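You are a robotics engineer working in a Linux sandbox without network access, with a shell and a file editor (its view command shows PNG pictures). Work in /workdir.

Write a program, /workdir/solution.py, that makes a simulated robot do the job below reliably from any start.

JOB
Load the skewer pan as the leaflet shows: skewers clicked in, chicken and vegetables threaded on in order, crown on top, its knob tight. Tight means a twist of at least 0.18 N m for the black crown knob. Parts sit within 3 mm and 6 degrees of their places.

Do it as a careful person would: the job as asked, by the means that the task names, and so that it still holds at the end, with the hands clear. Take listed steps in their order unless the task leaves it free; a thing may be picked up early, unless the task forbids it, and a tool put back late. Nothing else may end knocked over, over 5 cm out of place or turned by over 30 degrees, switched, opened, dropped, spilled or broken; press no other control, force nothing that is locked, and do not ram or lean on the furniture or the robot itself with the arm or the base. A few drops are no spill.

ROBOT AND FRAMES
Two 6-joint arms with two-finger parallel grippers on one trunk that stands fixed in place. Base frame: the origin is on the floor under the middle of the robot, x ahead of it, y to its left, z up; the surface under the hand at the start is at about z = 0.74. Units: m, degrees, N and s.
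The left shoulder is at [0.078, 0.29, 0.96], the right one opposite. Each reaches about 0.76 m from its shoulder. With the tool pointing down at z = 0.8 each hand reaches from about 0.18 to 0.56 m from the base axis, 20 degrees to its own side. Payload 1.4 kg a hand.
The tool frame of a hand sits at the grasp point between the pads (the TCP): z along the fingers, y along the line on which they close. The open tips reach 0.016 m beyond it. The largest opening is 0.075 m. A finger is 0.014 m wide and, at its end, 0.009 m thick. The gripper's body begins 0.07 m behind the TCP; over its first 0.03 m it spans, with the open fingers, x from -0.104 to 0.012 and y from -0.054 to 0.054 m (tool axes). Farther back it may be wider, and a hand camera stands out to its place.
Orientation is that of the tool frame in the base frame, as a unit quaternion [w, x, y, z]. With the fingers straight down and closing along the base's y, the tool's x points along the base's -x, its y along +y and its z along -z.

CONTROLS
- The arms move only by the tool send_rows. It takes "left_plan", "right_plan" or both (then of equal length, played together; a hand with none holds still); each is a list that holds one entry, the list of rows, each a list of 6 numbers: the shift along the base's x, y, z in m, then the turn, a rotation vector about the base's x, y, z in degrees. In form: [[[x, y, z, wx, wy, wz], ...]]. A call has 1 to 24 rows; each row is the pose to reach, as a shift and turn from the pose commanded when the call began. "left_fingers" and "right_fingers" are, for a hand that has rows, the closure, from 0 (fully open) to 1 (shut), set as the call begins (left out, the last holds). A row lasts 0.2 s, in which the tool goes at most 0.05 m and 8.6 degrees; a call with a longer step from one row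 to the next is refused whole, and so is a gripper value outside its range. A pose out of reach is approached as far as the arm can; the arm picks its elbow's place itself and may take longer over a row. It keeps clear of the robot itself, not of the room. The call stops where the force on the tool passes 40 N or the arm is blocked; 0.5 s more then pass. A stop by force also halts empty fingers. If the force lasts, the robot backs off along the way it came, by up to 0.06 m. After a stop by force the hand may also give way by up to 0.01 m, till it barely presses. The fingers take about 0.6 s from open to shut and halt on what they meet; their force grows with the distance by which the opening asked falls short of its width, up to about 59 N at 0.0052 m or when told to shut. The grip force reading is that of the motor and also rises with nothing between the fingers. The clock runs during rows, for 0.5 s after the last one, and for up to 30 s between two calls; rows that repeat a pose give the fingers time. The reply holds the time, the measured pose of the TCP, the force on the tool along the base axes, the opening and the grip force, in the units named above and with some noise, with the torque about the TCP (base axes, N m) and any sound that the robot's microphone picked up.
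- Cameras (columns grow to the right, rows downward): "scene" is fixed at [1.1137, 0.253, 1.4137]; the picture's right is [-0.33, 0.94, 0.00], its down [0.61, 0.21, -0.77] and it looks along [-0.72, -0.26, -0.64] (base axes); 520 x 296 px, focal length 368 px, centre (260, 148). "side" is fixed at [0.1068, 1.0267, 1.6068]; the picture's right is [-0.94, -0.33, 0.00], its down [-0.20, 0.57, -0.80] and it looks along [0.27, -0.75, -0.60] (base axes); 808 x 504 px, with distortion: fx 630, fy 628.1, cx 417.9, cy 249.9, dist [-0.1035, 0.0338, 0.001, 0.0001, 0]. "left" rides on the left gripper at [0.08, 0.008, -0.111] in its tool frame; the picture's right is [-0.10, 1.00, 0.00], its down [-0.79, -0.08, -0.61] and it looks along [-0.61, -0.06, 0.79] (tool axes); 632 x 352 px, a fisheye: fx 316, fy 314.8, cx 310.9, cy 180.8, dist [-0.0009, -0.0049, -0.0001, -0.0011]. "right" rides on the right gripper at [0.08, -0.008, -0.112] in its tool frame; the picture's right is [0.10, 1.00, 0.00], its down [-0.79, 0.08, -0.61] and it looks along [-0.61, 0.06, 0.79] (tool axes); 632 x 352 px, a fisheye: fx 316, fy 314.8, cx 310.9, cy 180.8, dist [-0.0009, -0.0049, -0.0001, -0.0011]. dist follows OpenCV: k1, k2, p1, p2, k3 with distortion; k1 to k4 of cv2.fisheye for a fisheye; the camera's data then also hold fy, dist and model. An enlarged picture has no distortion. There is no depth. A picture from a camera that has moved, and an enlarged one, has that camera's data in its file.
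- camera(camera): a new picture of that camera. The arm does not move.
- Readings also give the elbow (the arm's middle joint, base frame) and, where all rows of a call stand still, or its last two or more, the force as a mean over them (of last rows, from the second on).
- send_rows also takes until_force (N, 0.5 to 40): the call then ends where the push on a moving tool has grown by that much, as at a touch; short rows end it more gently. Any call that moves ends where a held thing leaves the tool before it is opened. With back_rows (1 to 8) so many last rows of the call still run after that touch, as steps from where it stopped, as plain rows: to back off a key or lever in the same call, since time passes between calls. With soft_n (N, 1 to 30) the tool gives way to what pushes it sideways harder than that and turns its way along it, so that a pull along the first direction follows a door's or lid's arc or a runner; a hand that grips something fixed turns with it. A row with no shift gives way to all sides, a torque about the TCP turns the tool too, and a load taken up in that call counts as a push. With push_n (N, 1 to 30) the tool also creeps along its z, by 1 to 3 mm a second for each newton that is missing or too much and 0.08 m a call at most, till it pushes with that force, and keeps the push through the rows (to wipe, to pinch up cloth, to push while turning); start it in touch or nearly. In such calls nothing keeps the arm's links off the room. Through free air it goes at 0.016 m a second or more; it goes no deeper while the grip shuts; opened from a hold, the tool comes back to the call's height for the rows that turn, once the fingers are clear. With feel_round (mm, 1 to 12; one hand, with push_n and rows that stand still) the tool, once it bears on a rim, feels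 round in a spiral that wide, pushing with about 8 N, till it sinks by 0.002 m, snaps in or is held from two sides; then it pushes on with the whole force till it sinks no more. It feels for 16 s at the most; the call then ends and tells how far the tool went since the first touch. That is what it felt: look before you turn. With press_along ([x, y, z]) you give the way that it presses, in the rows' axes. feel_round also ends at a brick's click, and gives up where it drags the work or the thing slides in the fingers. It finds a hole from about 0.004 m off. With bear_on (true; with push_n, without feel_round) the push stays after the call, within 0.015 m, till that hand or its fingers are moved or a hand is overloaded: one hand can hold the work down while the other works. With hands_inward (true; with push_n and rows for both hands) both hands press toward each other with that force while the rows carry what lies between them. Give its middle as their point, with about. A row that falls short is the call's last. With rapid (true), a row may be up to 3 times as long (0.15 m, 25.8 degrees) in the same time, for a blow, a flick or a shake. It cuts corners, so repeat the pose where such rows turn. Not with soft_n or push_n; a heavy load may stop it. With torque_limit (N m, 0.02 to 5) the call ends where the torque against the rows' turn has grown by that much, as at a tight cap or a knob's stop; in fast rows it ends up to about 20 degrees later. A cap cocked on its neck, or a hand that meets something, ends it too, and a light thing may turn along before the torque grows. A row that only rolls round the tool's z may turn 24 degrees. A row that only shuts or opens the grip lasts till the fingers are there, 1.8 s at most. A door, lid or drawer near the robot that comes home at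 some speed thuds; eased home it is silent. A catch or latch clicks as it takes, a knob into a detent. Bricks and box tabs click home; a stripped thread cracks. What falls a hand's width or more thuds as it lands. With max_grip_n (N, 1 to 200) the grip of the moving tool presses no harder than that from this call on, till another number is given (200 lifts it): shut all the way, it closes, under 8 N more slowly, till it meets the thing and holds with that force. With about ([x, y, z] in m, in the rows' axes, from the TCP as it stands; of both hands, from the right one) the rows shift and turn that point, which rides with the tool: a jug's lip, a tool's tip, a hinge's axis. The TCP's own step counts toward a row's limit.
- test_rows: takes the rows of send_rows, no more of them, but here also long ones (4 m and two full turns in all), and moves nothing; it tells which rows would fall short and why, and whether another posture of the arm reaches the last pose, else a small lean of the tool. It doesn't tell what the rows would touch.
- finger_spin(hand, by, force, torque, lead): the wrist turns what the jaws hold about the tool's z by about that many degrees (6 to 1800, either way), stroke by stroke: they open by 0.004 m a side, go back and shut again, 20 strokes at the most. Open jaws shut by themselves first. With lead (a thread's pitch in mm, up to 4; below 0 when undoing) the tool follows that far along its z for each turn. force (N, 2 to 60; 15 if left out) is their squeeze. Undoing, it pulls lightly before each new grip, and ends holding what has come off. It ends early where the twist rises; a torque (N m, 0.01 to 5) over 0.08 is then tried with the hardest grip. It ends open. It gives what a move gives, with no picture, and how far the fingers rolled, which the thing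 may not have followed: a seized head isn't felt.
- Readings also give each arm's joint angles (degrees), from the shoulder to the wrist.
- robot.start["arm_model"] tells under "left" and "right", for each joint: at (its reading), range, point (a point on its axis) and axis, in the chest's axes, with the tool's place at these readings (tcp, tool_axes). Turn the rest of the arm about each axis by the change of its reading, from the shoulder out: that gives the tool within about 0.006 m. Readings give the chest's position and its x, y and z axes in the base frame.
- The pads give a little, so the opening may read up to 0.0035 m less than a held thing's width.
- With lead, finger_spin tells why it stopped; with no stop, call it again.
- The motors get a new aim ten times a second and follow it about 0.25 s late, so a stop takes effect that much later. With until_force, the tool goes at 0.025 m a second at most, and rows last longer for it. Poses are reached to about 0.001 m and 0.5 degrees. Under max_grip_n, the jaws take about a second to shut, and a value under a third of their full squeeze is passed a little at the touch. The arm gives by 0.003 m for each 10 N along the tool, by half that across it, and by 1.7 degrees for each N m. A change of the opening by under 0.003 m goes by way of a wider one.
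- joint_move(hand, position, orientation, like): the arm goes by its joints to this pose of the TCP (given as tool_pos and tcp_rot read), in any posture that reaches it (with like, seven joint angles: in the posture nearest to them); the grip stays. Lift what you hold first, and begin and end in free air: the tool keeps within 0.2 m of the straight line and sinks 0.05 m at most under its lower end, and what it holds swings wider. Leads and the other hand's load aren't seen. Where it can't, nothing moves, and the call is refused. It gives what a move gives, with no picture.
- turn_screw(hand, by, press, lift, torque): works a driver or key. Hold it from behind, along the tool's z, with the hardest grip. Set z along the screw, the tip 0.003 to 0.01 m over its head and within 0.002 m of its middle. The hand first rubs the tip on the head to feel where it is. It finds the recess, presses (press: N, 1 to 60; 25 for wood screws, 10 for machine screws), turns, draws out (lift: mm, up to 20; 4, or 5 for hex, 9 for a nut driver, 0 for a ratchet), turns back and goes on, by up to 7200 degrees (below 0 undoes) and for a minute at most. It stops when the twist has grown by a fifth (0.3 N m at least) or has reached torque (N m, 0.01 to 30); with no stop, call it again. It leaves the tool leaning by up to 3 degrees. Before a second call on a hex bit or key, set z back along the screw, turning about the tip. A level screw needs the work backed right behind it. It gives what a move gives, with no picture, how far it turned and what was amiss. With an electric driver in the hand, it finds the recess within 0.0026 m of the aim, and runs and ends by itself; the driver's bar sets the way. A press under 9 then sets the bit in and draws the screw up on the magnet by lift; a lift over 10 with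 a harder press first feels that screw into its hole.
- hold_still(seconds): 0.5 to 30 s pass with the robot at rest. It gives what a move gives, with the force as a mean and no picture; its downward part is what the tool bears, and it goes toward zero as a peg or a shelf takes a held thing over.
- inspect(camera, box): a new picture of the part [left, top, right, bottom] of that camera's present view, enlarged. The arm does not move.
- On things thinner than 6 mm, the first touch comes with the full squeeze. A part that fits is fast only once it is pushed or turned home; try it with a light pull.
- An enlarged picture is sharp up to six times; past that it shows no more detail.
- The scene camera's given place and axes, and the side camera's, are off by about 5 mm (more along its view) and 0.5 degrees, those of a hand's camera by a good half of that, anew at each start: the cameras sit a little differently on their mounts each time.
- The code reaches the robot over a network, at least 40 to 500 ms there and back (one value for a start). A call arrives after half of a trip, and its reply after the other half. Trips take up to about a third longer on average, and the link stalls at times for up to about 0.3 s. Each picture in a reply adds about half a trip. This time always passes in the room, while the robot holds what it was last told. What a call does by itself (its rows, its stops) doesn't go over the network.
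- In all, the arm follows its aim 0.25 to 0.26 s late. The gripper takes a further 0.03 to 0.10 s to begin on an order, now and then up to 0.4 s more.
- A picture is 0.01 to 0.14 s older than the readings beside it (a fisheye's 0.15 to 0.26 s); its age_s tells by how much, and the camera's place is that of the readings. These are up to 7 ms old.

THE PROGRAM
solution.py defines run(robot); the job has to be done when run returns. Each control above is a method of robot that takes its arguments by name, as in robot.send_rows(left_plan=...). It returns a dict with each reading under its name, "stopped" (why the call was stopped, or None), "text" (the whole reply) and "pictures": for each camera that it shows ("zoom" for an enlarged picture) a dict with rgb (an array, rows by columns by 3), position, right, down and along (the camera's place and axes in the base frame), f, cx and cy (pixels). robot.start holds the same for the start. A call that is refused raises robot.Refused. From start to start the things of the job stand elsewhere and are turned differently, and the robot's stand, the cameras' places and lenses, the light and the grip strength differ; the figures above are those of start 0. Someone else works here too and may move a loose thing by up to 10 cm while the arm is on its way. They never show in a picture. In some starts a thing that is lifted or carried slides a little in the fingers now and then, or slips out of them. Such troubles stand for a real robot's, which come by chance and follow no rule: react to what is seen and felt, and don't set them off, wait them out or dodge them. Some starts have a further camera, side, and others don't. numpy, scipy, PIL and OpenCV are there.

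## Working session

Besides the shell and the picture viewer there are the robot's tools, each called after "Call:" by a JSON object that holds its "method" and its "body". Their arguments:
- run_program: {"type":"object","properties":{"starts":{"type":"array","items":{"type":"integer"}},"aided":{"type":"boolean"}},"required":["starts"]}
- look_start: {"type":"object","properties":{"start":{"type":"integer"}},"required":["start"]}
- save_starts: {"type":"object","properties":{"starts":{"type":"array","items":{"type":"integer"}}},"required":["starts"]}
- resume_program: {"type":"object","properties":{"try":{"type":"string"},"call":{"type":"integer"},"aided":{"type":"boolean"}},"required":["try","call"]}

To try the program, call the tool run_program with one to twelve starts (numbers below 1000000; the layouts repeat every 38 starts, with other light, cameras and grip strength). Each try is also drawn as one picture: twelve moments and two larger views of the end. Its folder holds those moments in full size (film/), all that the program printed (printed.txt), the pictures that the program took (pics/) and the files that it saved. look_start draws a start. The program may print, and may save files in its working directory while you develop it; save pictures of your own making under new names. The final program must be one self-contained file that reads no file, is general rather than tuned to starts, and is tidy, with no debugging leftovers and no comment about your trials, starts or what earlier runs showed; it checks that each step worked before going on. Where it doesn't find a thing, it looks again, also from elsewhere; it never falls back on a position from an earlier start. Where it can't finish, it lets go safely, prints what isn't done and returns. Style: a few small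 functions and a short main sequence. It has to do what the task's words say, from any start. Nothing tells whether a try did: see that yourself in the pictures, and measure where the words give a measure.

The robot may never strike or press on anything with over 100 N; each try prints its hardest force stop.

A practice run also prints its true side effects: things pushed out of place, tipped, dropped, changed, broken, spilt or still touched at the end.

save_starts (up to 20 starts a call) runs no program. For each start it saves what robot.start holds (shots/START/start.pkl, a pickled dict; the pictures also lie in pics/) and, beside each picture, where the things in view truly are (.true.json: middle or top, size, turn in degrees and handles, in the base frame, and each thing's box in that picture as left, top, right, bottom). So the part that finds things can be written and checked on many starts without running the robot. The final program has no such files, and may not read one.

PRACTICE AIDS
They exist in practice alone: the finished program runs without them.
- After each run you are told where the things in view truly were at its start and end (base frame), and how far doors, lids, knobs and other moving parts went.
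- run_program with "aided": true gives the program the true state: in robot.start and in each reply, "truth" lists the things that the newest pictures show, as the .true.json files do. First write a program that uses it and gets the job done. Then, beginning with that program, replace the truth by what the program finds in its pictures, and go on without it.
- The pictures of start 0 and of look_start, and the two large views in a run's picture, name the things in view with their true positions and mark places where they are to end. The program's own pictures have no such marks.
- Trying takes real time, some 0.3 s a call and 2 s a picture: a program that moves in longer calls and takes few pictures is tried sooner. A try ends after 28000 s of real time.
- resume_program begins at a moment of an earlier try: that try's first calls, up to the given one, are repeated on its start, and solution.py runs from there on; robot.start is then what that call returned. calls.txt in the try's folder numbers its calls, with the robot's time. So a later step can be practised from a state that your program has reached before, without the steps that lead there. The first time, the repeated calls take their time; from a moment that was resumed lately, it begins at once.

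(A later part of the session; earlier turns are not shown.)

```bash
cd /workdir && cat src/d_shapes.py src/e_find.py
```

```text
# ---------------------------------------------------------------- shapes of the parts

ORIGIN = np.zeros(3)
RIM, SOCKET_TOP, SHOULDER, STUD_TOP = 0.020, 0.0295, 0.135, 0.163
SOCKETS = 0.062 * towards(np.array([-30.0, 90.0, 210.0]))
SPIGOT, COLLAR, SKEWER, CONE = 0.019, 0.003, 0.128, 0.012
BLOCK_TOP, PIECE, HUB, KNOB = 0.029, 0.022, 0.018, 0.024
THREAD = 0.006
BOARD = np.array([0.115, 0.15, 0.01])
BLOCK_HOLES = np.array([[0, -0.045, 0], [0, 0, 0], [0, 0.045, 0]])
# Radius of the cut face, largest radius, and height of the rounding between them.
FOOD = {"squash": (0.0183, 0.0243, 0.007), "courgette": (0.0205, 0.022, 0.0013),
        "chicken": (0.0168, 0.0194, 0.005), "carrot": (0.0155, 0.017, 0.0013)}


def shifted(edges, by):
    return edges + [by, ORIGIN]


def in_sight(edges, eye, columns):
    """The edge samples that none of the upright cylinders (centre of the top, radius, height) covers."""
    for top, radius, height in columns:
        rays = eye - edges[:, 0]
        share = np.sum((top - edges[:, 0]) * rays * FLAT, 1) / length(rays * FLAT) ** 2
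        low, high = ((top[2] - depth - edges[:, 0, 2]) / np.maximum(rays[:, 2], 1e-6) for depth in (height, 0))
        nearest = edges[:, 0] + np.clip(share, np.maximum(low, 0), high)[:, None] * rays
        edges = edges[(high < 1e-6) | (length((nearest - top) * FLAT) > radius)]
    return edges


def shaft_shape(eye, low=COLLAR):
    return np.vstack([flanks(eye, ORIGIN, [(0.003, low + 0.008), (0.003, SKEWER - CONE)], int((0.125 - low) / 0.007)),
                      flanks(eye, ORIGIN, [(0.003, SKEWER - CONE), (0.0005, SKEWER)], 4)])


def skewer_shape(eye):
    """A skewer, from the underside of its collar."""
    collar = in_sight(ring(UP * COLLAR, 0.011, 30), eye, [(UP * SKEWER, 0.0035, SKEWER)])
    return np.vstack([collar, shaft_shape(eye)])


def rim_shape(eye):
    return ring(UP * RIM, 0.1, 60)


def handle_shape(eye):
    """The pan's handle, which lies along x."""
    corners = np.array([[0.104, 0.013, 0.022], [0.164, 0.013, 0.022], [0.164, -0.013, 0.022], [0.104, -0.013, 0.022]])
    return np.vstack([line(*corners[k:k + 2], 12 - 6 * (k % 2)) for k in range(3)])


def pan_shape(eye, stacks, crowned):
    """The pan with its handle along x; stacks tells for each socket how many pieces it holds, -1 if no skewer."""
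    parts, columns = [rim_shape(eye), flanks(eye, ORIGIN, [(0.006, 0.03), (0.006, SHOULDER)], 12)], [(UP * SHOULDER, 0.005, SHOULDER)]
    if crowned:
        parts.append(shifted(crown_shape(eye - UP * SHOULDER), UP * SHOULDER))
        columns += [(UP * (SHOULDER + HUB), 0.012, HUB), (UP * (SHOULDER + HUB + KNOB), 0.008, KNOB)]
    else:
        parts += [ring(UP * SHOULDER, 0.006, 10), ring(UP * STUD_TOP, 0.002, 6),
                  flanks(eye, ORIGIN, [(0.003, SHOULDER + 0.005), (0.003, STUD_TOP - 0.003)], 5)]
    for socket, count in zip(SOCKETS + UP * SOCKET_TOP, stacks):
        if count < 0:
            parts += [ring(socket, 0.01, 24), ring(socket, 0.0045, 8)]
        elif count == 0:
            parts.append(shifted(skewer_shape(eye - socket), socket))
        else:
            parts.append(shifted(shaft_shape(eye - socket, COLLAR + PIECE * count), socket))
            columns.append((socket + UP * (COLLAR + PIECE * count), 0.025, PIECE * count))
    return in_sight(np.vstack(parts), eye, columns)


def rectangle(corner, count):
    corners = np.array([[1, 1, 1], [-1, 1, 1], [-1, -1, 1], [1, -1, 1]]) * corner
    return np.vstack([line(corners[k - 1], corners[k], int(count * corner[1 - k % 2])) for k in range(4)])


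def block_shape(eye):
    return rectangle([0.025, 0.065, BLOCK_TOP], 320)


def board_shape(eye):
    return rectangle(BOARD, 140)


def crown_shape(eye):
    """The crown with its eyelets where the pan has its sockets."""
    parts = [ring(UP * HUB, 0.0125, 24), ring(UP * HUB, 0.0036, 8)]
    for eyelet in SOCKETS:
        out, level = unit(eyelet), UP * 0.004
        parts += [ring(eyelet + level, 0.009, 12, bearing(out) - 130, bearing(out) + 130), ring(eyelet + level, 0.004, 8)]
        parts += [line(0.016 * out + side, 0.052 * out + side, 6) for side in level + [[1], [-1]] * np.cross(UP, out) * 0.006]
    return in_sight(np.vstack(parts), eye, [(UP * HUB, 0.0125, HUB)])


def knob_shape(eye):
    """The knob's silhouette, with one of its six lobes along x."""
    angles = np.arange(-3.0, 360, 6)
    outline = towards(angles) * (0.01595 + 0.00075 * np.cos(np.radians(6 * angles)))[:, None]
    edges = np.vstack([line(first, last, 1) for first, last in zip(outline, outline[1:])])
    edges[:, 0, 2] = KNOB - 0.0106 * (edges[:, 0] @ (eye * FLAT) > 0.0003)
    neck = in_sight(ring(ORIGIN, 0.0082, 8, bearing(eye) - 60, bearing(eye) + 60), eye, [(UP * KNOB, 0.017, 0.0106)])
    return np.vstack([edges, neck])


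def face_shape(eye, kind):
    """The exact edges of a piece of food on the side towards the eye: its hole, and its cut face if that is round."""
    side, middle = np.sign(eye[2] - PIECE / 2), UP * PIECE / 2
    face = middle + side * middle
    bore = ring(face - side * UP * 0.0018, 0.0037, 12, bearing(eye) + 70, bearing(eye) + 290)
    return np.vstack([ring(face, 0.0055, 16), bore] + [ring(face, FOOD[kind][0], 30)] * (kind != "chicken"))


def edge_on(eye):
    """Whether the faces of a piece of food are seen at too flat an angle to be of use."""
    return abs(eye[2] - PIECE / 2) < PIECE / 2 + 0.12 * length(eye)


def food_shape(eye, kind):
    face, belly, rounding = FOOD[kind]
    profile = np.array([[face, PIECE], [belly, PIECE - rounding], [belly, rounding], [face, 0]])
    out, sight = towards(np.arange(0, 360, 12.0)), unit(eye - UP * PIECE / 2)
    normals = unit(out * abs(sight[2]) - np.sign(sight[2]) * np.outer(out @ sight, UP))
    radius, height = profile[np.argmax(np.c_[length(normals * FLAT), normals[:, 2]] @ profile.T, 1)].T
    outline = np.stack([out * radius[:, None] + np.outer(height, UP), unit(np.cross(normals, sight))], 1)
    if edge_on(eye):
        return np.vstack([outline, flanks(eye, ORIGIN, profile[1:3], 7)])
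    top = UP * PIECE * (sight[2] > 0)
    return np.vstack([outline, flanks(eye, ORIGIN, profile[1:3], 3), ring(top, 0.0042, 8),
                      ring(top, face, 12, bearing(eye) - 90, bearing(eye) + 90)])


class Part:
    """A loose part: its kind, the middle of its underside and its axes."""

    def __init__(self, kind, pos, rot=np.eye(3)):
        self.kind, self.pos, self.rot, self.support = kind, pos, rot, 0.0

    def shape(self, eye):
        if self.kind in FOOD:
            return food_shape(eye, self.kind)
        return {"skewer": skewer_shape, "block": block_shape, "board": board_shape, "crown": crown_shape,
                "knob": knob_shape}[self.kind](eye)

    def size(self):
        """Radius and height of what the fingers take hold of."""
        if self.kind in FOOD:
            return FOOD[self.kind][1], PIECE
        return {"skewer": (0.003, SKEWER), "crown": (0.0125, HUB), "knob": (0.016, KNOB)}[self.kind]

    def middle(self):
        return self.pos + self.rot[:, 2] * self.size()[1] / 2

    def tilt(self, rot=np.eye(3)):
        """How far it is from upright, also if turned by rot; food is the same either way up."""
        up = rot[2] @ self.rot[:, 2]
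        return np.degrees(np.arccos(min(abs(up) if self.kind in FOOD else up, 1)))

    def extent(self, rot=np.eye(3)):
        """How far it reaches above and below its middle, also if turned by rot."""
        (radius, height), tilt = self.size(), np.radians(self.tilt(rot))
        return radius * np.sin(tilt) + height / 2 * abs(np.cos(tilt))

    def columns(self):
        """Upright cylinders (centre of the top, radius) that enclose it."""
        if self.kind == "board":
            return []
        if self.kind == "block":
            return [(self.pos + self.rot @ hole + UP * BLOCK_TOP, 0.033) for hole in BLOCK_HOLES]
        columns = [(self.middle() + UP * self.extent(), max(self.size()[0], 0.006))]
        return columns + [(self.pos + UP * 0.004, 0.071)] * (self.kind == "crown")


# ---------------------------------------------------------------- measuring

def sight_pan(job, arm, view, doubt=0.0005):
    """Correct the arm's calibration and the pan's place by a view; tells whether the pan was seen where expected."""
    q = arm.links() - arm.state[:6] - arm.skew

    def place(x):
        pos, axes = arm.camera(x[:18], q + x[18:])
        rot = view.axes @ axes.T
        return view.pos + rot @ (np.r_[x[15:17], TABLE] - pos), rot @ spin(x[17])

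    cov = np.diag(np.square([0] * 15 + [doubt, doubt, 400 * doubt] + [0.1] * 6))
    cov[:18, :18] += arm.cov
    x, cov, support = fit(view, job.pan_shape, place, np.r_[arm.state, np.zeros(6)], cov)
    trace("pan", view, job.pan_shape, *place(x), support)
    if support > 0.33:
        arm.state, arm.skew, arm.cov = x[:18], x[18:], cov[:18, :18]
        view.pos, view.axes = arm.camera(arm.state, q + x[18:])
    return support > 0.33


def locate(view, shape, pos, rot, spread, detail=0.00025):
    """Position, axes and support of a shape near a guess; spread gives the doubt in m and in degrees."""
    def place(x):
        return pos + x[:3], turn(np.radians(x[3:])) @ rot

    x, _, support = fit(view, shape, place, np.zeros(6), np.diag(np.square(spread)), detail)
    return (*place(x), support)


def measure(view, part, shift, tilt):
    """Bring a part's pose up to date, given how far it may be off in m and in degrees; tells whether it was seen."""
    spread = [shift, shift, min(shift, 0.005), tilt, tilt, 0.01]
    if part.kind in FOOD:
        tilts = [np.eye(3)] + [turn(0.4 * towards(angle)) for angle in range(0, 360, 60) if tilt > 10]
        fits = [locate(view, part.shape, part.pos, rot @ part.rot, spread, 0.0008) for rot in tilts]
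        pos, rot, support = max(fits, key=lambda found: found[2] - 0.05 * (found is not fits[0]))
        trace(part.kind, view, part.shape, pos, rot, support)
        if not edge_on((view.pos - pos) @ rot):
            close = locate(view, lambda eye: face_shape(eye, part.kind), pos, rot, [0.0012] * 3 + [3, 3, 0.01])
            trace("face", view, lambda eye: face_shape(eye, part.kind), *close)
            pos, rot, support = *(close[:2] if close[2] > 0.4 else (pos, rot)), (support + close[2]) / 2
    else:
        spread[5] = 0.01 if part.kind == "skewer" else 3 + tilt
        pos, rot, support = locate(view, part.shape, part.pos, part.rot, spread)
        trace(part.kind, view, part.shape, pos, rot, support)
    if support > 0.35:
        part.pos, part.rot, part.support = pos, rot, support
    return support > 0.35


def measure_held(arm, view):
    """Measure how the part sits in the fingers, in which it may have slid or turned, and leave it out of the view."""
    (pos, rot), held = arm.pose(), arm.held
    part, pads = Part(held.kind, pos + rot @ held.pos, rot @ held.rot), pos + PADS * rot[:, 2]
    if not measure(view, part, 0.0015, 2) or part.support < 0.75 * held.support:
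        axes = [rot[:, 1]] + [part.rot[:, 2]] * (held.kind in ("crown", "knob"))
        angles = np.arange(-84, 85, 12) if held.kind in FOOD else np.arange(-24, 25, 8)
        turns = [turn(axis * angle) for axis in axes for angle in np.radians(angles)]
        guesses = [Part(held.kind, pads + change @ (part.pos - pads), change @ part.rot) for change in turns]
        part = max([part] + [guess for guess in guesses if measure(view, guess, 0.004, 4)], key=lambda guess: guess.support)
    if part.support < 0.45:
        raise Trouble("the %s is not seen in the fingers" % held.kind)
    held.pos, held.rot = (part.pos - pos) @ rot, rot.T @ part.rot
    held.support = max(held.support, part.support)
    hide_held(arm, view)


def hide_held(arm, view):
    (pos, rot), held = arm.pose(), arm.held
    radius, height = held.size()
    bodies = [(radius, [UP * -SPIGOT * (held.kind == "skewer"), UP * height])]
    bodies += [(0.011, [ORIGIN, UP * COLLAR])] * (held.kind == "skewer")
    bodies += [(0.009, [ORIGIN, eyelet + UP * 0.004]) for eyelet in SOCKETS if held.kind == "crown"]
    for radius, ends in bodies:
        corners = np.vstack([ring(end, radius + 0.001, 12)[:, 0] for end in ends])
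        view.hide((corners @ held.rot.T + held.pos) @ rot.T + pos)


def viewpoint(arm, point, rot, height, above=14):
    """The pose at that height from which the camera sees the point that many degrees above its picture's middle."""
    lens, sight = rot @ arm.mount[0], rot @ turn([0, np.radians(above - 37.6), 0]) @ UP
    return at_height(point - lens + sight * (height + lens[2] - point[2]) / min(sight[2], -0.3), height), rot
```

```bash
cd /workdir && cat src/a_base.py src/b_view.py src/c_arm.py
```

```text
"""Loads the skewer pan: skewers, four layers of food, crown and knob."""
from copy import copy
from functools import lru_cache
from itertools import product, takewhile

import cv2
import numpy as np
from scipy.spatial import Delaunay
from scipy.spatial.transform import Rotation

UP = np.array([0.0, 0.0, 1.0])
FLAT = np.array([1.0, 1.0, 0.0])
TABLE = 0.74


class Trouble(Exception):
    """A step did not work."""


# ---------------------------------------------------------------- geometry

def turn(vector):
    """Rotation matrix of a rotation vector in radians."""
    return cv2.Rodrigues(np.asarray(vector, float))[0]


def turn_of(matrix):
    """Rotation vector in radians of a rotation matrix."""
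    return Rotation.from_matrix(matrix).as_rotvec()


def spin(degrees):
    """Rotation about the vertical."""
    return turn(UP * np.radians(degrees))


def length(vector):
    return np.linalg.norm(vector, axis=-1)


def unit(vector):
    return vector / (length(vector)[..., None] + 1e-12)


def bearing(vector):
    return np.degrees(np.arctan2(vector[1], vector[0]))


def towards(degrees):
    """Level unit vectors at these bearings."""
    angle = np.radians(degrees)
    return np.stack([np.cos(angle), np.sin(angle), 0 * angle], -1)


def at_height(point, height):
    return point * FLAT + height * UP


def attitude(heading, lean):
    """Tool axes with the fingers down, leaning towards the heading; the camera is behind them."""
    return spin(heading) @ turn([0, np.radians(180 - lean), 0])


def swung(axis, pos, rot, degrees):
    """A pose turned about the vertical through a point."""
    return axis + spin(degrees) @ (pos - axis), spin(degrees) @ rot


def lean_of(rot):
    return np.degrees(np.arcsin(-rot[2, 0]))


def slopes_of(function, x, step=1e-5):
    """A function's value and its numerical Jacobian, the parameters along the last axis."""
    value = function(x)
    return value, np.stack([(function(x + step * way) - value) / step for way in np.eye(len(x))], -1)


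# ---------------------------------------------------------------- pictures

def sample(image, pixels):
    """Interpolated image values; zero outside."""
    flat = pixels.reshape(-1, 2).astype(np.float32)
    padded = np.resize(flat, (-(-len(flat) // 1024), 1024, 2))
    values = cv2.remap(image, padded, None, cv2.INTER_LINEAR)
    return values.reshape(-1, *image.shape[2:])[:len(flat)].reshape(*pixels.shape[:-1], *image.shape[2:])


class View:
    """A hand camera's picture. Its axes are the columns right, down and along."""

    def __init__(self, picture, pos, axes):
        self.rgb, self.pos, self.axes = np.asarray(picture["rgb"]), pos, axes
        self.f = np.array([picture["f"], picture.get("fy", picture["f"])])
        self.centre = np.array([picture["cx"], picture["cy"]]) - 0.5
        self.fisheye = [*picture["dist"][::-1], 1] if picture.get("model") == "fisheye" else None
        self.clear = np.pad(np.ones(np.array(self.rgb.shape[:2]) - 6, np.float32), 3)
        self.gradients = {}

    def project(self, local):
        if self.fisheye is None:
            return local[..., :2] / np.maximum(local[..., 2:], 1e-3) * self.f + self.centre
        angle = np.arctan2(length(local[..., :2]), local[..., 2])[..., None]
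        return unit(local[..., :2]) * angle * np.polyval(self.fisheye, angle ** 2) * self.f + self.centre

    def pixels(self, points):
        return self.project((points - self.pos) @ self.axes)

    def point(self, pixels, height):
        """Where the pixels' rays meet a level plane."""
        flat = (np.asarray(pixels, float) - self.centre) / self.f
        off = length(flat)[..., None] + 1e-9
        depth = 1 + 0 * off if self.fisheye is None else off / np.tan(off / np.polyval(self.fisheye, off ** 2))
        rays = unit(np.concatenate([flat, depth], -1)) @ self.axes.T
        return self.pos + rays * (height - self.pos[2]) / np.minimum(rays[..., 2:], -1e-3)

    def hide(self, corners):
        """Leave out the part of the picture that a convex body covers."""
        share = np.linspace(0, 1, 6)[:, None, None, None]
        pixels = self.pixels(corners * share + corners[:, None] * (1 - share)).reshape(-1, 2)
        cv2.fillConvexPoly(self.clear, cv2.convexHull(np.clip(pixels, -9999, 9999).astype(np.int32)), 0)

    def outline(self, edges):
        """Pixels and normals of edge samples, each a point and a tangent."""
        pixels = self.pixels(edges[..., 0, :])
        way = self.pixels(edges[..., 0, :] + 1e-4 * edges[..., 1, :]) - pixels
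        return pixels, unit(way[..., ::-1] * [1, -1])

    def contrast(self, pixels, normals, blur):
        """Between 0 and 1: how clearly the colour changes across each normal and not along the edge."""
        if blur not in self.gradients:
            soft = cv2.GaussianBlur(np.sqrt(self.rgb.astype(np.float32) * 128), (0, 0), blur)
            self.gradients[blur] = [cv2.Sobel(soft, -1, dx, 1 - dx) * np.float32(0.2 * np.hypot(blur, 1))
                                    for dx in (1, 0)]
        gx, gy = (sample(image, pixels) for image in self.gradients[blur])
        nx, ny = normals[..., :1].astype(np.float32), normals[..., 1:].astype(np.float32)
        across = np.maximum(length(gx * nx + gy * ny) - length(gy * nx - gx * ny), 0)
        return across / (across + 10) * sample(self.clear, pixels)

    def nearest_edges(self, pixels, normals, reach):
        """For each sample the distance along its normal to the best edge within reach, and a weight."""
        offsets = np.linspace(-reach, reach, 25)
        found = self.contrast(pixels[:, None] + offsets[:, None] * normals[:, None], normals[:, None],
                              max(0.8, round(reach / 5)))
        middle = found[:, 1:-1]
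        peaks = np.where((middle >= found[:, :-2]) & (middle > found[:, 2:]), middle, 0)
        rows, best = np.arange(len(pixels)), np.argmax(peaks * np.exp(-(offsets[1:-1] / reach) ** 2), 1)
        a, b, c = (found[rows, best + k] for k in range(3))
        offset = offsets[best + 1] + reach / 24 * np.clip((a - c) / np.minimum(a - 2 * b + c, -1e-6), -1, 1)
        return offset, np.clip(peaks[rows, best] / 0.3 - 0.3, 0, 1) * (sample(self.clear, pixels) > 0.5)


def fit(view, shape, place, mean, cov, detail=0.00025):
    """Kalman update of parameters by the edges of a shape.

    place(x) gives the shape's position and axes in the view's frame, shape(eye) its edge samples as seen from
    there, which are good to about detail. Returns the parameters, their covariance and the share of the visible outline that lies on edges.
    """
    def outline(x):
        pos, rot = place(x)
        edges = shape((view.pos - pos) @ rot)
        pixels, normals = view.outline(edges @ rot.T + [pos, 0 * pos])
        return pixels, normals, slopes_of(lambda y: view.pixels(edges[:, 0] @ place(y)[1].T + place(y)[0]), x)[1]

    x, prior = mean, np.linalg.inv(cov)
    pixels, normals, slopes = outline(x)
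    grain = max(0.6, detail * view.f[0] / length(place(x)[0] - view.pos))
    seen = sample(view.clear, pixels) > 0.5
    if seen.sum() < 12:
        return mean, cov, 0.0
    shift = slopes[seen].mean(0)
    spread = shift @ cov @ shift.T + np.eye(2)
    far = min(3 * np.sqrt(spread.max()), 60 * grain)
    grid = np.mgrid[-far:far:2.5 * grain, -far:far:2.5 * grain].reshape(2, -1).T
    odds = np.sum(grid @ np.linalg.inv(spread) * grid, 1)
    score = view.contrast(pixels + grid[odds < 12, None], normals, round(2.5 * grain)).mean(1)
    x = x + cov @ shift.T @ np.linalg.solve(spread, grid[odds < 12][np.argmax(score * (1 - 0.015 * odds[odds < 12]))])
    for reach in np.array([12, 9, 6, 4, 3, 3]) * grain:
        pixels, normals, slopes = outline(x)
        offset, weight = view.nearest_edges(pixels, normals, reach)
        slopes, step = np.einsum("nk,nkp->np", normals, slopes), 0 * x
        for _ in range(5):
            trust = weight / (1 + (4 * (offset - slopes @ step) / reach) ** 2) / (2 * grain) ** 2
            known = prior + slopes.T * trust @ slopes
            step = np.linalg.solve(known, slopes.T @ (trust * offset) + prior @ (mean - x))
        x = x + step
    hits = np.sum(weight * (np.abs(offset - slopes @ step) < 1.3 * grain))
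    return x, np.linalg.inv(known), hits / max(sample(view.clear, pixels).sum(), 25)


def ring(centre, radius, count, first=0.0, last=360.0):
    """Edge samples of a level arc."""
    out = towards(first + (last - first) * (np.arange(count) + 0.5) / count)
    return np.stack([centre + radius * out, np.cross(UP, out)], 1)


def line(first, last, count):
    first, last = np.array(first, float), np.array(last, float)
    share = (np.arange(count)[:, None] + 0.5) / count
    return np.stack([first + share * (last - first), 0 * share + unit(last - first)], 1)


def flanks(eye, axis, profile, count):
    """Edge samples of both sides of an upright rod or cone; profile is two pairs of radius and height."""
    side = unit(np.cross(UP, axis - eye))
    return np.vstack([line(*[axis + way * r * side + z * UP for r, z in profile], count) for way in (-1, 1)])


# ---------------------------------------------------------------- arms

JOINTS = [0, 1, 3, 4, 5, 6]
FRICTION = np.array([0.38, 1.35, 1.05, 1.2, 1.0, 0.8])
BACKLASH = np.array([0.18, 0.08, 0.05, 0.12, 0.17, 0.2])
STIFFNESS = np.radians([80, 80, 80, 10, 10, 10])
SLACK = np.array([0.5, 0, 0, 0, 1, 1])
OPENING, PADS = 0.075, 0.008


def finger(side, gap):
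    """Corners of a finger in the tool frame, with a small margin."""
    corners = np.array([[0.005, -0.001, 0.021], [-0.005, -0.001, 0.021], [0.005, 0.006, 0.021],
                        [0.012, -0.001, -0.07], [0.012, 0.03, -0.055], [-0.06, -0.001, -0.06],
                        [-0.06, 0.02, -0.06], [0.012, 0.03, -0.07]])
    return (corners + [0, gap / 2, 0]) * [1, side, 1]


def eased(path):
    """The path without its first point, with a long last step drawn out."""
    shares = [0.6, 0.9] if np.abs(path[-1] - path[-2]).max() > 2.5 else []
    return path[1:-1] + [path[-2] + share * (path[-1] - path[-2]) for share in shares] + path[-1:]


class Arm:
    """One arm, with what has been learnt about how its true pose differs from its readings.

    state: joint offsets (6), shift of the base (3), shift and turn of the camera on its mount (6), and the
    pan's x, y and turn, which is the landmark for all of these.
    """

    def __init__(self, robot, side):
        self.robot, self.side, self.heard, self.held, self.grey = robot, side, "", None, np.ones(3)
        model, chest = robot.start["arm_model"][side], np.array(robot.start["chest position"])
        self.axes, self.points = unit(np.array(model["axis"])[JOINTS]), np.array(model["point"])[JOINTS] + chest
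        self.zero, self.limits = np.array(model["at"])[JOINTS], np.array(model["range"])[JOINTS].T
        self.zero_tool = np.array(model["tcp"]) + chest, Rotation.from_matrix(np.array(model["tool_axes"]).T).as_matrix()
        self.limits[0, 2] = 28
        self.base = self.points[0] * FLAT
        self.note(robot.start)
        self.aim, self.way, self.skew, self.opening = self.q.copy(), np.zeros(6), np.zeros(6), OPENING
        self.friction, self.doubt, self.lag, self.calibrated = FRICTION.copy(), np.ones(6), np.zeros(6), False
        self.lens = picture = robot.start["pictures"][side]
        pos, rot, _ = self.forward(self.q)
        axes = Rotation.from_matrix(np.column_stack([picture[key] for key in ("right", "down", "along")]))
        self.mount = (np.array(picture["position"]) - pos) @ rot, rot.T @ axes.as_matrix()
        self.state = np.zeros(18)
        self.middle = self.solve(self.base * [1, 0.7, 0] + [0.32, 0, 0.92], attitude(0, 0))
        slopes = np.eye(18)
        slopes[6:9, :6] = -self.forward(self.middle)[2][:3] * np.pi / 180
        spread = [0.7, 1.2, 1.8, 2.5, 1.8, 2.5] + [0.004] * 3 + [0.002] * 3 + [0.006] * 3 + [0] * 3
        self.cov = slopes * np.square(spread) @ slopes.T
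        self.first_cov = self.cov.copy()

    def note(self, reply):
        self.reply = reply
        self.heard += " ".join(text for text in reply.get("text", "").split("\n") if text.startswith("heard"))
        self.q = np.array(reply[self.side + "_joint angles"])[JOINTS]
        self.gap = reply[self.side + "_finger_gap"]

    def expect_pan(self, pos, rot, doubt):
        self.state[15:], self.cov[15:], self.cov[:, 15:] = [*pos[:2], bearing(rot[:, 0])], 0, 0
        self.cov[15:, 15:] = np.diag([doubt, doubt, 1 + 100 * doubt]) ** 2

    def forward(self, q):
        """Tool position, tool axes and Jacobian at joint angles q, as the readings have them."""
        rot, shift, axes, points = np.eye(3), np.zeros(3), [], []
        for axis, point, angle in zip(self.axes, self.points, np.radians(q - self.zero)):
            axes.append(rot @ axis)
            points.append(rot @ point + shift)
            step = turn(axis * angle)
            shift, rot = shift + rot @ (point - step @ point), rot @ step
        pos = rot @ self.zero_tool[0] + shift
        return pos, rot @ self.zero_tool[1], np.hstack([np.cross(axes, pos - points), axes]).T

    def links(self):
        """Best guess of the true joint angles."""
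        return self.q - BACKLASH * self.way + self.state[:6] + self.skew

    def pose(self, q=None):
        pos, rot, _ = self.forward(self.links() if q is None else q)
        return pos + self.state[6:9], rot

    def camera(self, state, q):
        pos, rot, _ = self.forward(q + state[:6])
        return pos + state[6:9] + rot @ (self.mount[0] + state[9:12]), rot @ turn(state[12:15]) @ self.mount[1]

    def solve(self, pos, rot, q=None, margin=6.0):
        """True joint angles for a pose, or None if it is out of reach."""
        q, limits = self.links() if q is None else q, self.limits + self.state[:6] + [[margin], [-margin]]
        for _ in range(16):
            at, axes, jacobian = self.forward(q)
            error = np.r_[pos - self.state[6:9] - at, turn_of(rot @ axes.T)]
            if np.abs(error).max() < 5e-5:
                return q
            step = np.degrees(np.linalg.solve(jacobian.T @ jacobian + 1e-6 * np.eye(6), jacobian.T @ error))
            q, last = np.clip(q + step * min(1, 25 / np.abs(step).max()), *limits), q
            if np.abs(q - last).max() < 0.02 * min(25, np.abs(step).max()):
                break
        return None

    def send(self, aims, **options):
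        """Play joint aims as rows, split up as the limits of a row and a call require."""
        rows, aims = [self.aim], list(aims)
        while aims:
            (p0, r0, _), (p1, r1, _) = self.forward(rows[-1]), self.forward(aims[0])
            if length(p1 - p0) > 0.049 or np.degrees(length(turn_of(r1 @ r0.T))) > 8.4:
                aims.insert(0, (rows[-1] + aims[0]) / 2)
            else:
                rows.append(aims.pop(0))
        for first in range(1, len(rows), 24):
            pos, rot, _ = self.forward(self.aim)
            poses = [self.forward(q) for q in rows[first:first + 24]]
            options[self.side + "_plan"] = [[[*(p - pos), *np.degrees(turn_of(r @ rot.T))] for p, r, _ in poses]]
            options[self.side + "_fingers"] = float(np.clip(1 - self.opening / OPENING, 0, 1))
            self.note(self.robot.send_rows(**options))
            self.aim = rows[first:first + 24][-1]
            if self.reply["stopped"]:
                self.resume()
                raise Trouble("the %s arm was stopped: %s" % (self.side, self.reply["stopped"]))
            if "out of reach" in self.reply["text"]:
                trace_arm(self, "REACH %s" % np.array(rows[first:first + 24])[:, 2])
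                self.doubt = np.full(6, 30.0)

    def resume(self):
        """Take up control again after a move that the robot has steered or ended by itself."""
        self.aim, self.doubt = self.q.copy(), np.full(6, 30.0)

    def lead(self, q):
        """How far each motor's aim must be ahead of its reading to keep it moving; more under a load."""
        load = 1 + np.array([0, 2.2, 0, 0, 0, 0]) * (length((self.forward(q)[0] - self.base) * FLAT) - 0.45)
        return self.friction * load * self.way

    def follow(self, path, push=0.0, free=True, **options):
        """Pass through true joint angles, pushing down with a force; a free move teaches the friction."""
        aims, at, aim, run = [], self.links(), self.aim, np.zeros(6)
        self.lag = self.lag * (not free)
        for q in path:
            moves = ((q - at) * self.way > 0.02) | (np.abs(q - at) > 0.12)
            way = np.where(moves, np.sign(q - at), self.way)
            run = run * (way == self.way) + np.abs(q - at) * moves
            self.way, at = way, np.where(moves, q, at)
            wanted = at - self.state[:6] - self.skew + BACKLASH * way + self.lead(q) + self.lag
            aim = np.where(moves | (not free), wanted, aim)
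            aims.append(aim - push * self.forward(q)[2][2] / STIFFNESS)
        before = self.q
        self.send(aims + aims[-1:], **options)
        if free:
            moved = (run > 0.5) & (np.abs(self.q - before) > 0.3) | (self.doubt > 5) & (run > 3)
            miss = (self.aim - self.q - self.lead(self.q)) * moved
            gain = self.doubt / (self.doubt + 2)
            self.aim = self.aim - gain * miss
            self.friction += 0.12 * np.clip(miss * (1 - gain), -0.4, 0.4) * self.way
            self.doubt = self.doubt * (1 - gain * moved) + 0.06

    def swing(self, *stations):
        """Go through joint angles by the joints, slowing down at the end."""
        path = [self.links()]
        for q in stations:
            count = int(np.abs(q - path[-1]).max() / 6.5) + 1
            path += list(np.linspace(path[-1], q, count + 1)[1:])
        self.skew = np.zeros(6)
        self.follow(eased(path))

    def straight(self, pos, rot, step=0.035, start=None):
        """Joint angles along a straight line."""
        q = self.links() if start is None else start
        p0, r0, _ = self.forward(q)
        p0, swing, path = p0 + self.state[6:9], turn_of(rot @ r0.T), []
        count = int(max(length(pos - p0) / step, np.degrees(length(swing)) / 6.5)) + 1
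        for share in np.arange(1, count + 1) / count:
            q = self.solve(p0 + (pos - p0) * share, turn(swing * share) @ r0, q, margin=0.0)
            if q is None:
                raise Trouble("the %s arm does not reach %s" % (self.side, np.round(pos, 2)))
            path.append(q)
        return path

    def go(self, pos, rot, step=0.035, **options):
        self.follow(eased([self.links()] + self.straight(pos, rot, step)), **options)

    def lower(self, pos, rot):
        """Come down on a pose, each time in the same way, and learn by how much the joints then fall short."""
        *path, top = self.straight(pos + UP * 0.02, rot)
        path += [top - SLACK, top] + self.straight(pos, rot, 0.0042, top)
        self.follow(path, free=False)
        self.lag = np.clip(self.lag + 0.6 * (path[-1] - self.links()), -1, 1)

    def grip(self, opening, **options):
        self.opening = opening
        self.send([self.aim], **options)

    def view(self, picture):
        view = View(picture, *self.camera(self.state, self.links() - self.state[:6]))
        pos, rot = self.pose()
        body = np.array([[x, y, z] for x in (-0.06, 0.014) for y in (-0.055, 0.055) for z in (-0.064, -0.1)])
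        for corners in finger(1, self.gap), finger(-1, self.gap), body:
            view.hide(corners @ rot.T + pos)
        return view

    def look(self, point=None, radius=0.03):
        """A new picture; given a point, an enlarged one of what lies within radius of it."""
        if point is None:
            return self.view(self.robot.camera(camera=self.side)["pictures"][self.side])
        whole = self.view(self.lens)
        size = np.array(whole.rgb.shape[1::-1])
        half = np.clip(radius * whole.f[0] / length(point - whole.pos), 50, size[1] / 2)
        middle = np.clip(whole.pixels(point), half, size - half)
        box = [int(value) for value in (*(middle - half), *(middle + half))]
        return self.view(self.robot.inspect(camera=self.side, box=box)["pictures"]["zoom"])
```

```bash
cd /workdir && cat src/f_search.py src/g_plan.py
```

```text
# ---------------------------------------------------------------- searching

CELL = 0.002
# Height of the outline to search for, the turn after which it repeats, and the radius of a close look.
HARDWARE = {"board": (BOARD[2], 180, None), "block": (BLOCK_TOP, 180, 0.08), "crown": (0.004, 120, 0.08),
            "knob": (KNOB, 60, 0.03)}
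# Mean and spread of the log ratios red to green and green to blue, on the cut face and at the skin.
TINTS = {"courgette": ([0.03, 0.29, -0.04, 0.34], [0.04, 0.07, 0.05, 0.08]),
         "squash": ([0.1, 0.5, 0.21, 1.0], [0.05, 0.08, 0.06, 0.25]),
         "chicken": ([0.3, 0.11, 0.22, 0.07], [0.08, 0.045, 0.1, 0.08]),
         "carrot": ([0.56, 0.55, 0.28, 0.15], [0.11, 0.16, 0.15, 0.15])}


def blurred(image, width):
    return cv2.blur(image.astype(np.float32), (int(width / CELL) | 1,) * 2)


class Chart:
    """A view redrawn as a map of a level plane, as far as the camera looks down steeply on it."""

    def __init__(self, view, height, reach=0.36):
        steps = np.arange(-reach, reach, CELL)
        self.points = at_height(view.pos, TABLE + height) + np.stack(np.meshgrid(steps, steps, 0), -1)[:, :, 0]
        pixels = view.pixels(self.points)
        self.clear = sample(view.clear, pixels) * (length((self.points - view.pos) * FLAT) < reach)
        self.rgb, self.height = sample(view.rgb, pixels).astype(np.float32), height
        self.grey = np.median(self.rgb[self.clear > 0.5], 0) + 1
        even = (self.rgb / self.grey).astype(np.float32)
        self.light = even.max(-1)
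        self.colour = np.ptp(even, axis=-1) / (self.light + 0.3) * self.clear
        soft = cv2.GaussianBlur(np.sqrt(self.rgb * 128), (0, 0), 0.8)
        self.slopes = [cv2.Sobel(soft, -1, dx, 1 - dx) * 0.25 for dx in (1, 0)]
        self.rough = length(np.dstack(self.slopes))

    def peaks(self, score, least, count):
        """The cells of the highest local maxima."""
        rows, columns = np.nonzero((score >= cv2.dilate(score, np.ones((15, 15)))) & (score > least))
        return sorted(zip(rows, columns), key=lambda cell: -score[cell])[:count]

    def matches(self, shape, period, weight, least):
        """The likeliest poses of a shape that repeats after period degrees, where the weight allows it."""
        edges, (gx, gy), size, maps = shape(UP + 0.001), self.slopes, len(self.clear), []
        edges = edges[np.abs(edges[:, 0, 2] - self.height) < 0.005]
        for nx, ny, _ in towards(np.arange(90.0, 270, 15)).astype(np.float32):
            across = np.maximum(length(gx * nx + gy * ny) - 1.5 * length(gy * nx - gx * ny), 0)
            maps.append(np.pad(cv2.dilate(across / (across + 8) * self.clear, np.ones((2, 2))), 100))
        best, angles = 0 * self.clear, 0 * self.clear
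        for angle in np.arange(0, period, 0.25 / length(edges[:, 0] * FLAT).max()):
            spots, ways = (edges @ spin(angle).T).transpose(1, 2, 0)
            cells = zip(np.rint(bearing(ways) / 15).astype(int) % 12, *np.rint(spots[:2] / CELL).astype(int) + 100)
            score = sum(maps[way][y:y + size, x:x + size] for way, x, y in cells) / len(edges) * np.clip(weight, 0, 1)
            best, angles = np.maximum(best, score), np.where(score > best, angle, angles)
        trace_peaks(self, shape, best)
        return [(at_height(self.points[cell], TABLE), spin(angles[cell])) for cell in self.peaks(best, least, 2)]

    def holes(self):
        """Where there are even, coloured discs with a dark middle."""
        def around(image, radius):
            return [np.roll(image, tuple(shift), (0, 1))
                    for shift in np.rint(towards(np.arange(0, 360, 30.0))[:, :2] * radius / CELL).astype(int)]

        rim = np.sort(around(cv2.blur(self.light * self.clear, (2, 2)), 0.01), 0)[1]
        depth = (rim - cv2.GaussianBlur(self.light, (0, 0), 0.7)) / (rim + 0.3) * self.clear
        colour = np.mean(around(self.colour, 0.01) + around(self.colour, 0.016), 0)
        return [self.points[cell] for cell in self.peaks(depth * np.minimum(colour / 0.07, 1), 0.24, 14)]


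def kind_of(view, top, grey):
    """Which food has its hole at this point, by its colours; None if it is like none."""
    colours = [sample(view.rgb, view.pixels(ring(top - UP * depth, radius, 24)[:, 0]))
               for radius, depth in ((0.0105, 0), (0.02, 0.004))]
    tint = np.median(-np.diff(np.log((np.array(colours) + 1.0) / grey ** 0.8)), 1).ravel()
    odds = {kind: length((tint - mean) / spread) for kind, (mean, spread) in TINTS.items()}
    trace_tint(tint, odds)
    return min(odds, key=odds.get) if min(odds.values()) < 4.5 else None


def spot_pan(job, view, *guesses):
    """The pan's position and, but for a third of a turn, its axes, if it is anywhere in the view."""
    chart, fits = Chart(view, RIM), [(None, None, 0.4)]
    matches = chart.matches(rim_shape, 1, 1.5 * blurred((chart.light < 0.8) * chart.clear, 0.12), 0.22)
    for guess in [pos for pos, _ in matches] + list(guesses):
        pos, rot, support = locate(view, rim_shape, guess, np.eye(3), [0.012, 0.012, 0.008, 2, 2, 0.01])
        if support > 0.3:
            fits += [locate(view, job.pan_shape, pos, rot @ spin(angle), [0.003] * 3 + [1.5, 1.5, 4])
                     for angle in job.right.state[17] + np.arange(-60, 60, 10)]
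    pos, rot, support = max(fits, key=lambda found: found[2])
    if pos is not None: trace("spot", view, job.pan_shape, pos, rot, support)
    return None if pos is None else (pos, rot)


def spot_food(job, arm, view):
    chart = Chart(view, PIECE + 0.005)
    arm.grey = chart.grey
    for top in chart.holes():
        if all(length((part.pos - top) * FLAT) > 0.03 for part in job.loose(*FOOD)):
            close = arm.look(top, 0.04)
            part = Part(kind_of(close, top, arm.grey), top - UP * PIECE)
            if part.kind and measure(close, part, 0.003, 15) and part.support > 0.55 and part.tilt() < 40:
                job.parts.append(part)


def likeness(job, chart, kind):
    """For each cell, whether the colours and the things already known allow it to be the middle of such a part."""
    if kind == "board":
        return 1.5 * blurred((chart.light > 1.15) * chart.clear, 0.1)
    weight = 8 * blurred(chart.colour, 0.04) - 0.4 if kind == "block" else 1.6 - 10 * blurred(chart.colour, 0.03)
    if kind == "knob":
        weight = np.min([weight, 2.2 - 1.5 * blurred(chart.light, 0.02), 1.8 - blurred(chart.rough, 0.014) / 6], 0)
    return weight * (room_at(chart.points, job.columns(*job.loose(kind))) > 0.008)


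def spot_hardware(job, arm, view, kind):
    """Look for a part of which there is one, and keep the most convincing sighting."""
    (height, period, radius), best = HARDWARE[kind], max([0.42] + [part.support for part in job.loose(kind)])
    chart = Chart(view, height)
    for pos, rot in chart.matches(Part(kind, ORIGIN).shape, period, likeness(job, chart, kind), 0.35) if best < 0.6 else []:
        part, close = Part(kind, pos, rot), arm.look(pos + UP * height, radius) if radius else view
        measure(close, part, 0.003, 1)
        part.support *= sample(close.clear, close.pixels(part.shape(UP + 0.001)[:, 0] @ part.rot.T + part.pos)).mean()
        if part.support > best:
            job.parts, best = [other for other in job.parts if other.kind != kind] + [part], part.support


def spot_skewers(job, arm, view):
    for block in job.loose("block"):
        for hole in block.pos + BLOCK_HOLES @ block.rot.T + UP * BLOCK_TOP:
            part = Part("skewer", hole)
            unknown = all(length((other.pos - hole) * FLAT) > 0.025 for other in job.loose("skewer"))
            if unknown and sample(view.clear, view.pixels(hole[None])) > 0.5 and measure(
                    arm.look(hole + UP * 0.05, 0.08), part, 0.002, 1) and part.support > 0.5:
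                job.parts.append(part)


# ---------------------------------------------------------------- planning

BEAM = (0.14, 0.8, 0.86)
EASY_REACH = 0.46
LEANS = (10, 15, 20, 5, 25, 0, 30, 35, -10, 40, 45, -20, -30, 50)


class Job:
    """The arms and what is known of the table."""

    def __init__(self, robot):
        self.right, self.left = Arm(robot, "right"), Arm(robot, "left")
        self.parts, self.stacks, self.mounted, self.surveys = [], [-1, -1, -1], [], 0
        self.clicked, self.places, self.botched = [False] * 3, [], []

    def pan(self):
        return np.r_[self.right.state[15:17], TABLE], spin(self.right.state[17])

    def pan_shape(self, eye):
        return pan_shape(eye, self.stacks, "crown" in self.mounted)

    def socket(self, index):
        pos, rot = self.pan()
        return pos + rot @ SOCKETS[index] + UP * SOCKET_TOP

    def next_seat(self, index):
        return self.socket(index) + UP * (COLLAR + PIECE * self.stacks[index])

    def loose(self, *kinds):
        return [part for part in self.parts if part.kind in kinds]

    def on_table(self, points):
        """Which of the points lie between places where parts have been seen."""
        return Delaunay(self.places).find_simplex(points[..., :2]) >= 0

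    def off_board(self, points):
        """How far the points are outside the board's edge."""
        for board in self.loose("board"):
            beyond = np.abs((points - board.pos) @ board.rot)[..., :2] - BOARD[:2]
            return length(np.maximum(beyond, 0)) + np.minimum(beyond.max(-1), 0)
        return np.ones(points.shape[:-1])

    def columns(self, without=None):
        """Rows of x, y, top and radius: upright cylinders that enclose everything but the one part or stack."""
        pos, rot = self.pan()
        columns = [(pos + UP * RIM, 0.1)] + [(pos + rot @ [reach, 0, RIM], 0.019) for reach in (0.11, 0.13, 0.15)]
        columns += [(pos + UP * STUD_TOP, 0.006)] * (without != "post")
        columns += [(arm.base + UP * 1.05, 0.06) for arm in (self.left, self.right)]
        for index, count in enumerate(self.stacks):
            columns.append((self.socket(index) + UP * SKEWER * (count >= 0), 0.006))
            if count > 0 and index != without:
                columns.append((self.socket(index) + UP * (COLLAR + PIECE * count), 0.025))
        columns += [column for part in self.parts if part is not without for column in part.columns()]
        return np.array([[*top, radius] for top, radius in columns])


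@lru_cache
def hand_points(gap):
    """Points on the fingers, the body, the motor and the camera, in the tool frame."""
    points = []
    for z in np.linspace(-0.06, 0.016, 9):
        width = np.interp(z, [-0.052, -0.04, -0.02, 0, 0.016], [0.1, 0.07, 0.04, 0.02, 0.007])
        for y in gap / 2, gap / 2 + np.interp(z, [-0.06, 0, 0.016], [0.026, 0.011, 0.007]):
            points += [(x, side * y, z) for x in np.linspace(-width, 0.007, int(width / 0.009) + 2) for side in (-1, 1)]
    body = np.mgrid[-0.104:0.01:15j, -0.042:0.042:11j, -0.087:-0.067:2j].reshape(3, -1).T
    motor = [ring(np.array([-0.044, 0, z]), 0.032, 12)[:, 0] for z in (-0.11, -0.14, -0.17)]
    stalk = line([-0.01, 0, -0.114], [0.08, 0, -0.114], 11)[:, 0]
    camera = np.mgrid[0.074:0.104:4j, -0.022:0.022:6j, -0.138:-0.106:2j].reshape(3, -1).T
    return np.vstack([points, body, *motor, stalk, camera])


def clearance(pos, rot, gap, columns, sight=None):
    """How far the hand stays from the cylinders, from the robot's beam and, but for the fingertips, from the table.

    With sight, a point, the cylinders must also keep clear of the camera's view of it.
    """
    local = hand_points(gap)
    points = local @ rot.T + pos
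    x, _, z = points.T
    beam = np.hypot(np.maximum(x - BEAM[0], 0), np.maximum(np.maximum(BEAM[1] - z, z - BEAM[2]), 0)).min()
    room = min(np.interp(beam, [0.015, 0.03, 0.045], [0, 0.003, 0.015]), z[local[:, 2] < -0.03].min() - TABLE - 0.008)
    if sight is not None:
        lens = pos + rot @ [0.08, 0, -0.112]
        points = np.vstack([points, np.linspace(lens, sight + 0.04 * unit(lens - sight), 20) + UP * 0.01])
    near = columns[length(columns[:, :2] - pos[:2]) < 0.19 + columns[:, 3]].T[..., None]
    x, y, z = points.T
    return np.maximum(np.hypot(x - near[0], y - near[1]) - near[3], z - near[2]).min(initial=room)


def grasp_point(part, rot):
    """Where the TCP takes hold of a part; of a skewer so far down that the camera still sees its foot."""
    depth = np.interp(lean_of(rot), [20, 30, 40], [0.053, 0.06, 0.075])
    height = {"skewer": SKEWER - depth, "crown": 0.016, "knob": 0.0185}.get(part.kind, PIECE / 2)
    return part.pos + part.rot[:, 2] * height - PADS * rot[:, 2]


def opening_for(part):
    return min(2 * part.size()[0] + 0.024, OPENING)


def approach(arm, part, rot):
    """The poses on the way to a part: to look at it, above it, and at it."""
    grasp, top = grasp_point(part, rot), part.middle()[2] + part.extent()
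    return [viewpoint(arm, part.pos + UP * 0.02, rot, top + 0.06, 18), (at_height(grasp, top + 0.035), rot), (grasp, rot)]


def taking(job, arm, part):
    """A leg is a function that gives for an attitude the poses to reach and the room that they leave.

    This one takes a part: squarely, with no finger on the board's edge, and not in a way that has failed before.
    """
    def leg(rot):
        poses, gap = approach(arm, part, rot), opening_for(part)
        rooms = [np.interp(abs(rot[:, 1] @ part.rot[:, 2]), [0.13, 0.25, 0.45], [0.015, 0.004, 0])]
        rooms += [0.002 for axes in botched if np.trace(axes.T @ rot) > 2.85]
        if job.off_board(part.pos) > 0.015:
            tips = poses[2][0] + np.array([[0, gap / 2 + 0.005, 0.012], [0, -gap / 2 - 0.005, 0.012]]) @ rot.T
            rooms.append(max(job.off_board(tips).min() - 0.004, 0.004))
        return poses, min(rooms + [clearance(*pose, gap, columns) for pose in poses[::2] if min(rooms) > 0])

    columns = job.columns(without=part)
    botched = [rot for pos, rot in job.botched if length((pos - part.pos) * FLAT) < 0.025]
    return leg


def putting(job, part, seat, top, without=None):
    """The leg that brings a part down on a seat, with the TCP coming from the height top, and the seat in view."""
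    def leg(rot):
        pos = grasp_point(Part(part.kind, seat), rot)
        turned = [swung(seat, pos + UP * 0.02, rot, angle) for angle in (-30, 30) if part.kind == "knob"]
        room = clearance(pos, rot, opening_for(part) - 0.004, columns, seat)
        steepness = np.interp(lean_of(rot), [-20, -5, 30, 45], [0.006, 0.015, 0.015, 0.005])
        return [(at_height(pos, top), rot), (pos, rot)] + turned, min(room, steepness)

    columns = job.columns(without)
    return leg


def best_heading(arm, point, lean, leg):
    """Of the attitudes with this lean, the one in which a leg is roomiest and well within reach; and its rating."""
    rated, best = [], (0.0, None)
    for swerve in range(-105, 106, 15):
        rot = attitude(bearing(point - arm.base) + swerve, lean)
        poses, room = leg(rot)
        rated.append((min(room, 0.015) * (1 - 0.002 * abs(swerve)), swerve, rot, poses))
    for rating, _, rot, poses in sorted(rated, reverse=True):
        if rating > best[0]:
            postures = list(takewhile(lambda q: q is not None, (arm.solve(*pose, arm.middle) for pose in poses)))
            rating *= len(postures) == len(poses) and np.interp(min(q[2] for q in postures), [34, 54], [0.2, 1])
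            best = (rating, rot) if rating > best[0] else best
    return best


def plan(arm, *stages, leans=LEANS):
    """The rating and the first attitude of the best way through stages, each a point and a leg.

    All stages lean alike, so that a part stays level. The attitude is None if there is no way.
    """
    best = 0.0005, None
    for lean in leans:
        found = []
        for point, leg in stages:
            if best[0] < 0.011 and all(rating > 1.15 * best[0] for rating, _ in found):
                found.append(best_heading(arm, point, lean, leg))
        if found and (rating := min(rating for rating, _ in found)) > 1.15 * best[0]:
            best = rating, found[0][1]
    return best


def room_at(points, columns):
    """How far each point is from the nearest cylinder, seen from above."""
    return (length(points[..., None, :2] - columns[:, :2]) - columns[:, 3]).min(-1, initial=1.0)


def free_spots(job, part, goal, avoid=np.zeros((0, 4))):
    """Some places near a goal where the part can be laid flat."""
    grid = np.mgrid[BEAM[0] + 0.08:0.7:0.01, -0.5:0.5:0.01, TABLE:1].reshape(3, -1).T
    radius = 0.07 if part.kind == "crown" else 0.025
    room = room_at(grid, np.vstack([job.columns(part), avoid])) - radius
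    usable, spots = (room > 0.02) & (np.abs(job.off_board(grid)) > radius + 0.012) & job.on_table(grid), []
    for spot in grid[usable][np.argsort((length(grid - goal) - 2 * np.minimum(room, 0.05))[usable])]:
        if len(spots) < 8 and all(length(spot - other) > 0.04 for other in spots):
            spots.append(spot + UP * BOARD[2] * (job.off_board(spot) < 0))
    return spots


def pan_track(job, shift):
    """Cylinders that cover the ground which the pan and its handle sweep."""
    return np.vstack([job.columns()[:4] + [*shift[:2] * share, 0, 0] for share in np.linspace(0.2, 1, 5)])


def pan_shift(job):
    """The best way to draw the pan towards the right arm, and the small parts that lie in that way."""
    pos, small = job.pan()[0], job.loose("knob", *FOOD)
    fixed = np.array([[*top, radius] for part in job.loose("block", "crown") for top, radius in part.columns()]).reshape(-1, 4)
    options = [(length((pos - job.right.base) * FLAT) - EASY_REACH - 0.02, 0, ORIGIN, [])]
    for angle in bearing(job.right.base - pos) + np.arange(-75, 76, 7.5):
        for shift in np.outer(np.arange(0.02, 0.22, 0.01), towards(angle)):
            track = pan_track(job, shift)
            room = np.minimum(room_at(track, fixed), job.off_board(track[:, :3])) - track[:, 3]
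            if room.min() < 0.008 or not job.on_table(pos + shift + 0.05 * unit(shift)):
                break
            blockers = [part for part in small if room_at(part.pos, track) < part.size()[0] + 0.012]
            left = max(length((pos + shift - job.right.base) * FLAT) - EASY_REACH, 0)
            options.append((left + 0.012 * len(blockers) + 0.05 * length(shift), len(options), shift, blockers))
    return min(options)[2:]
```

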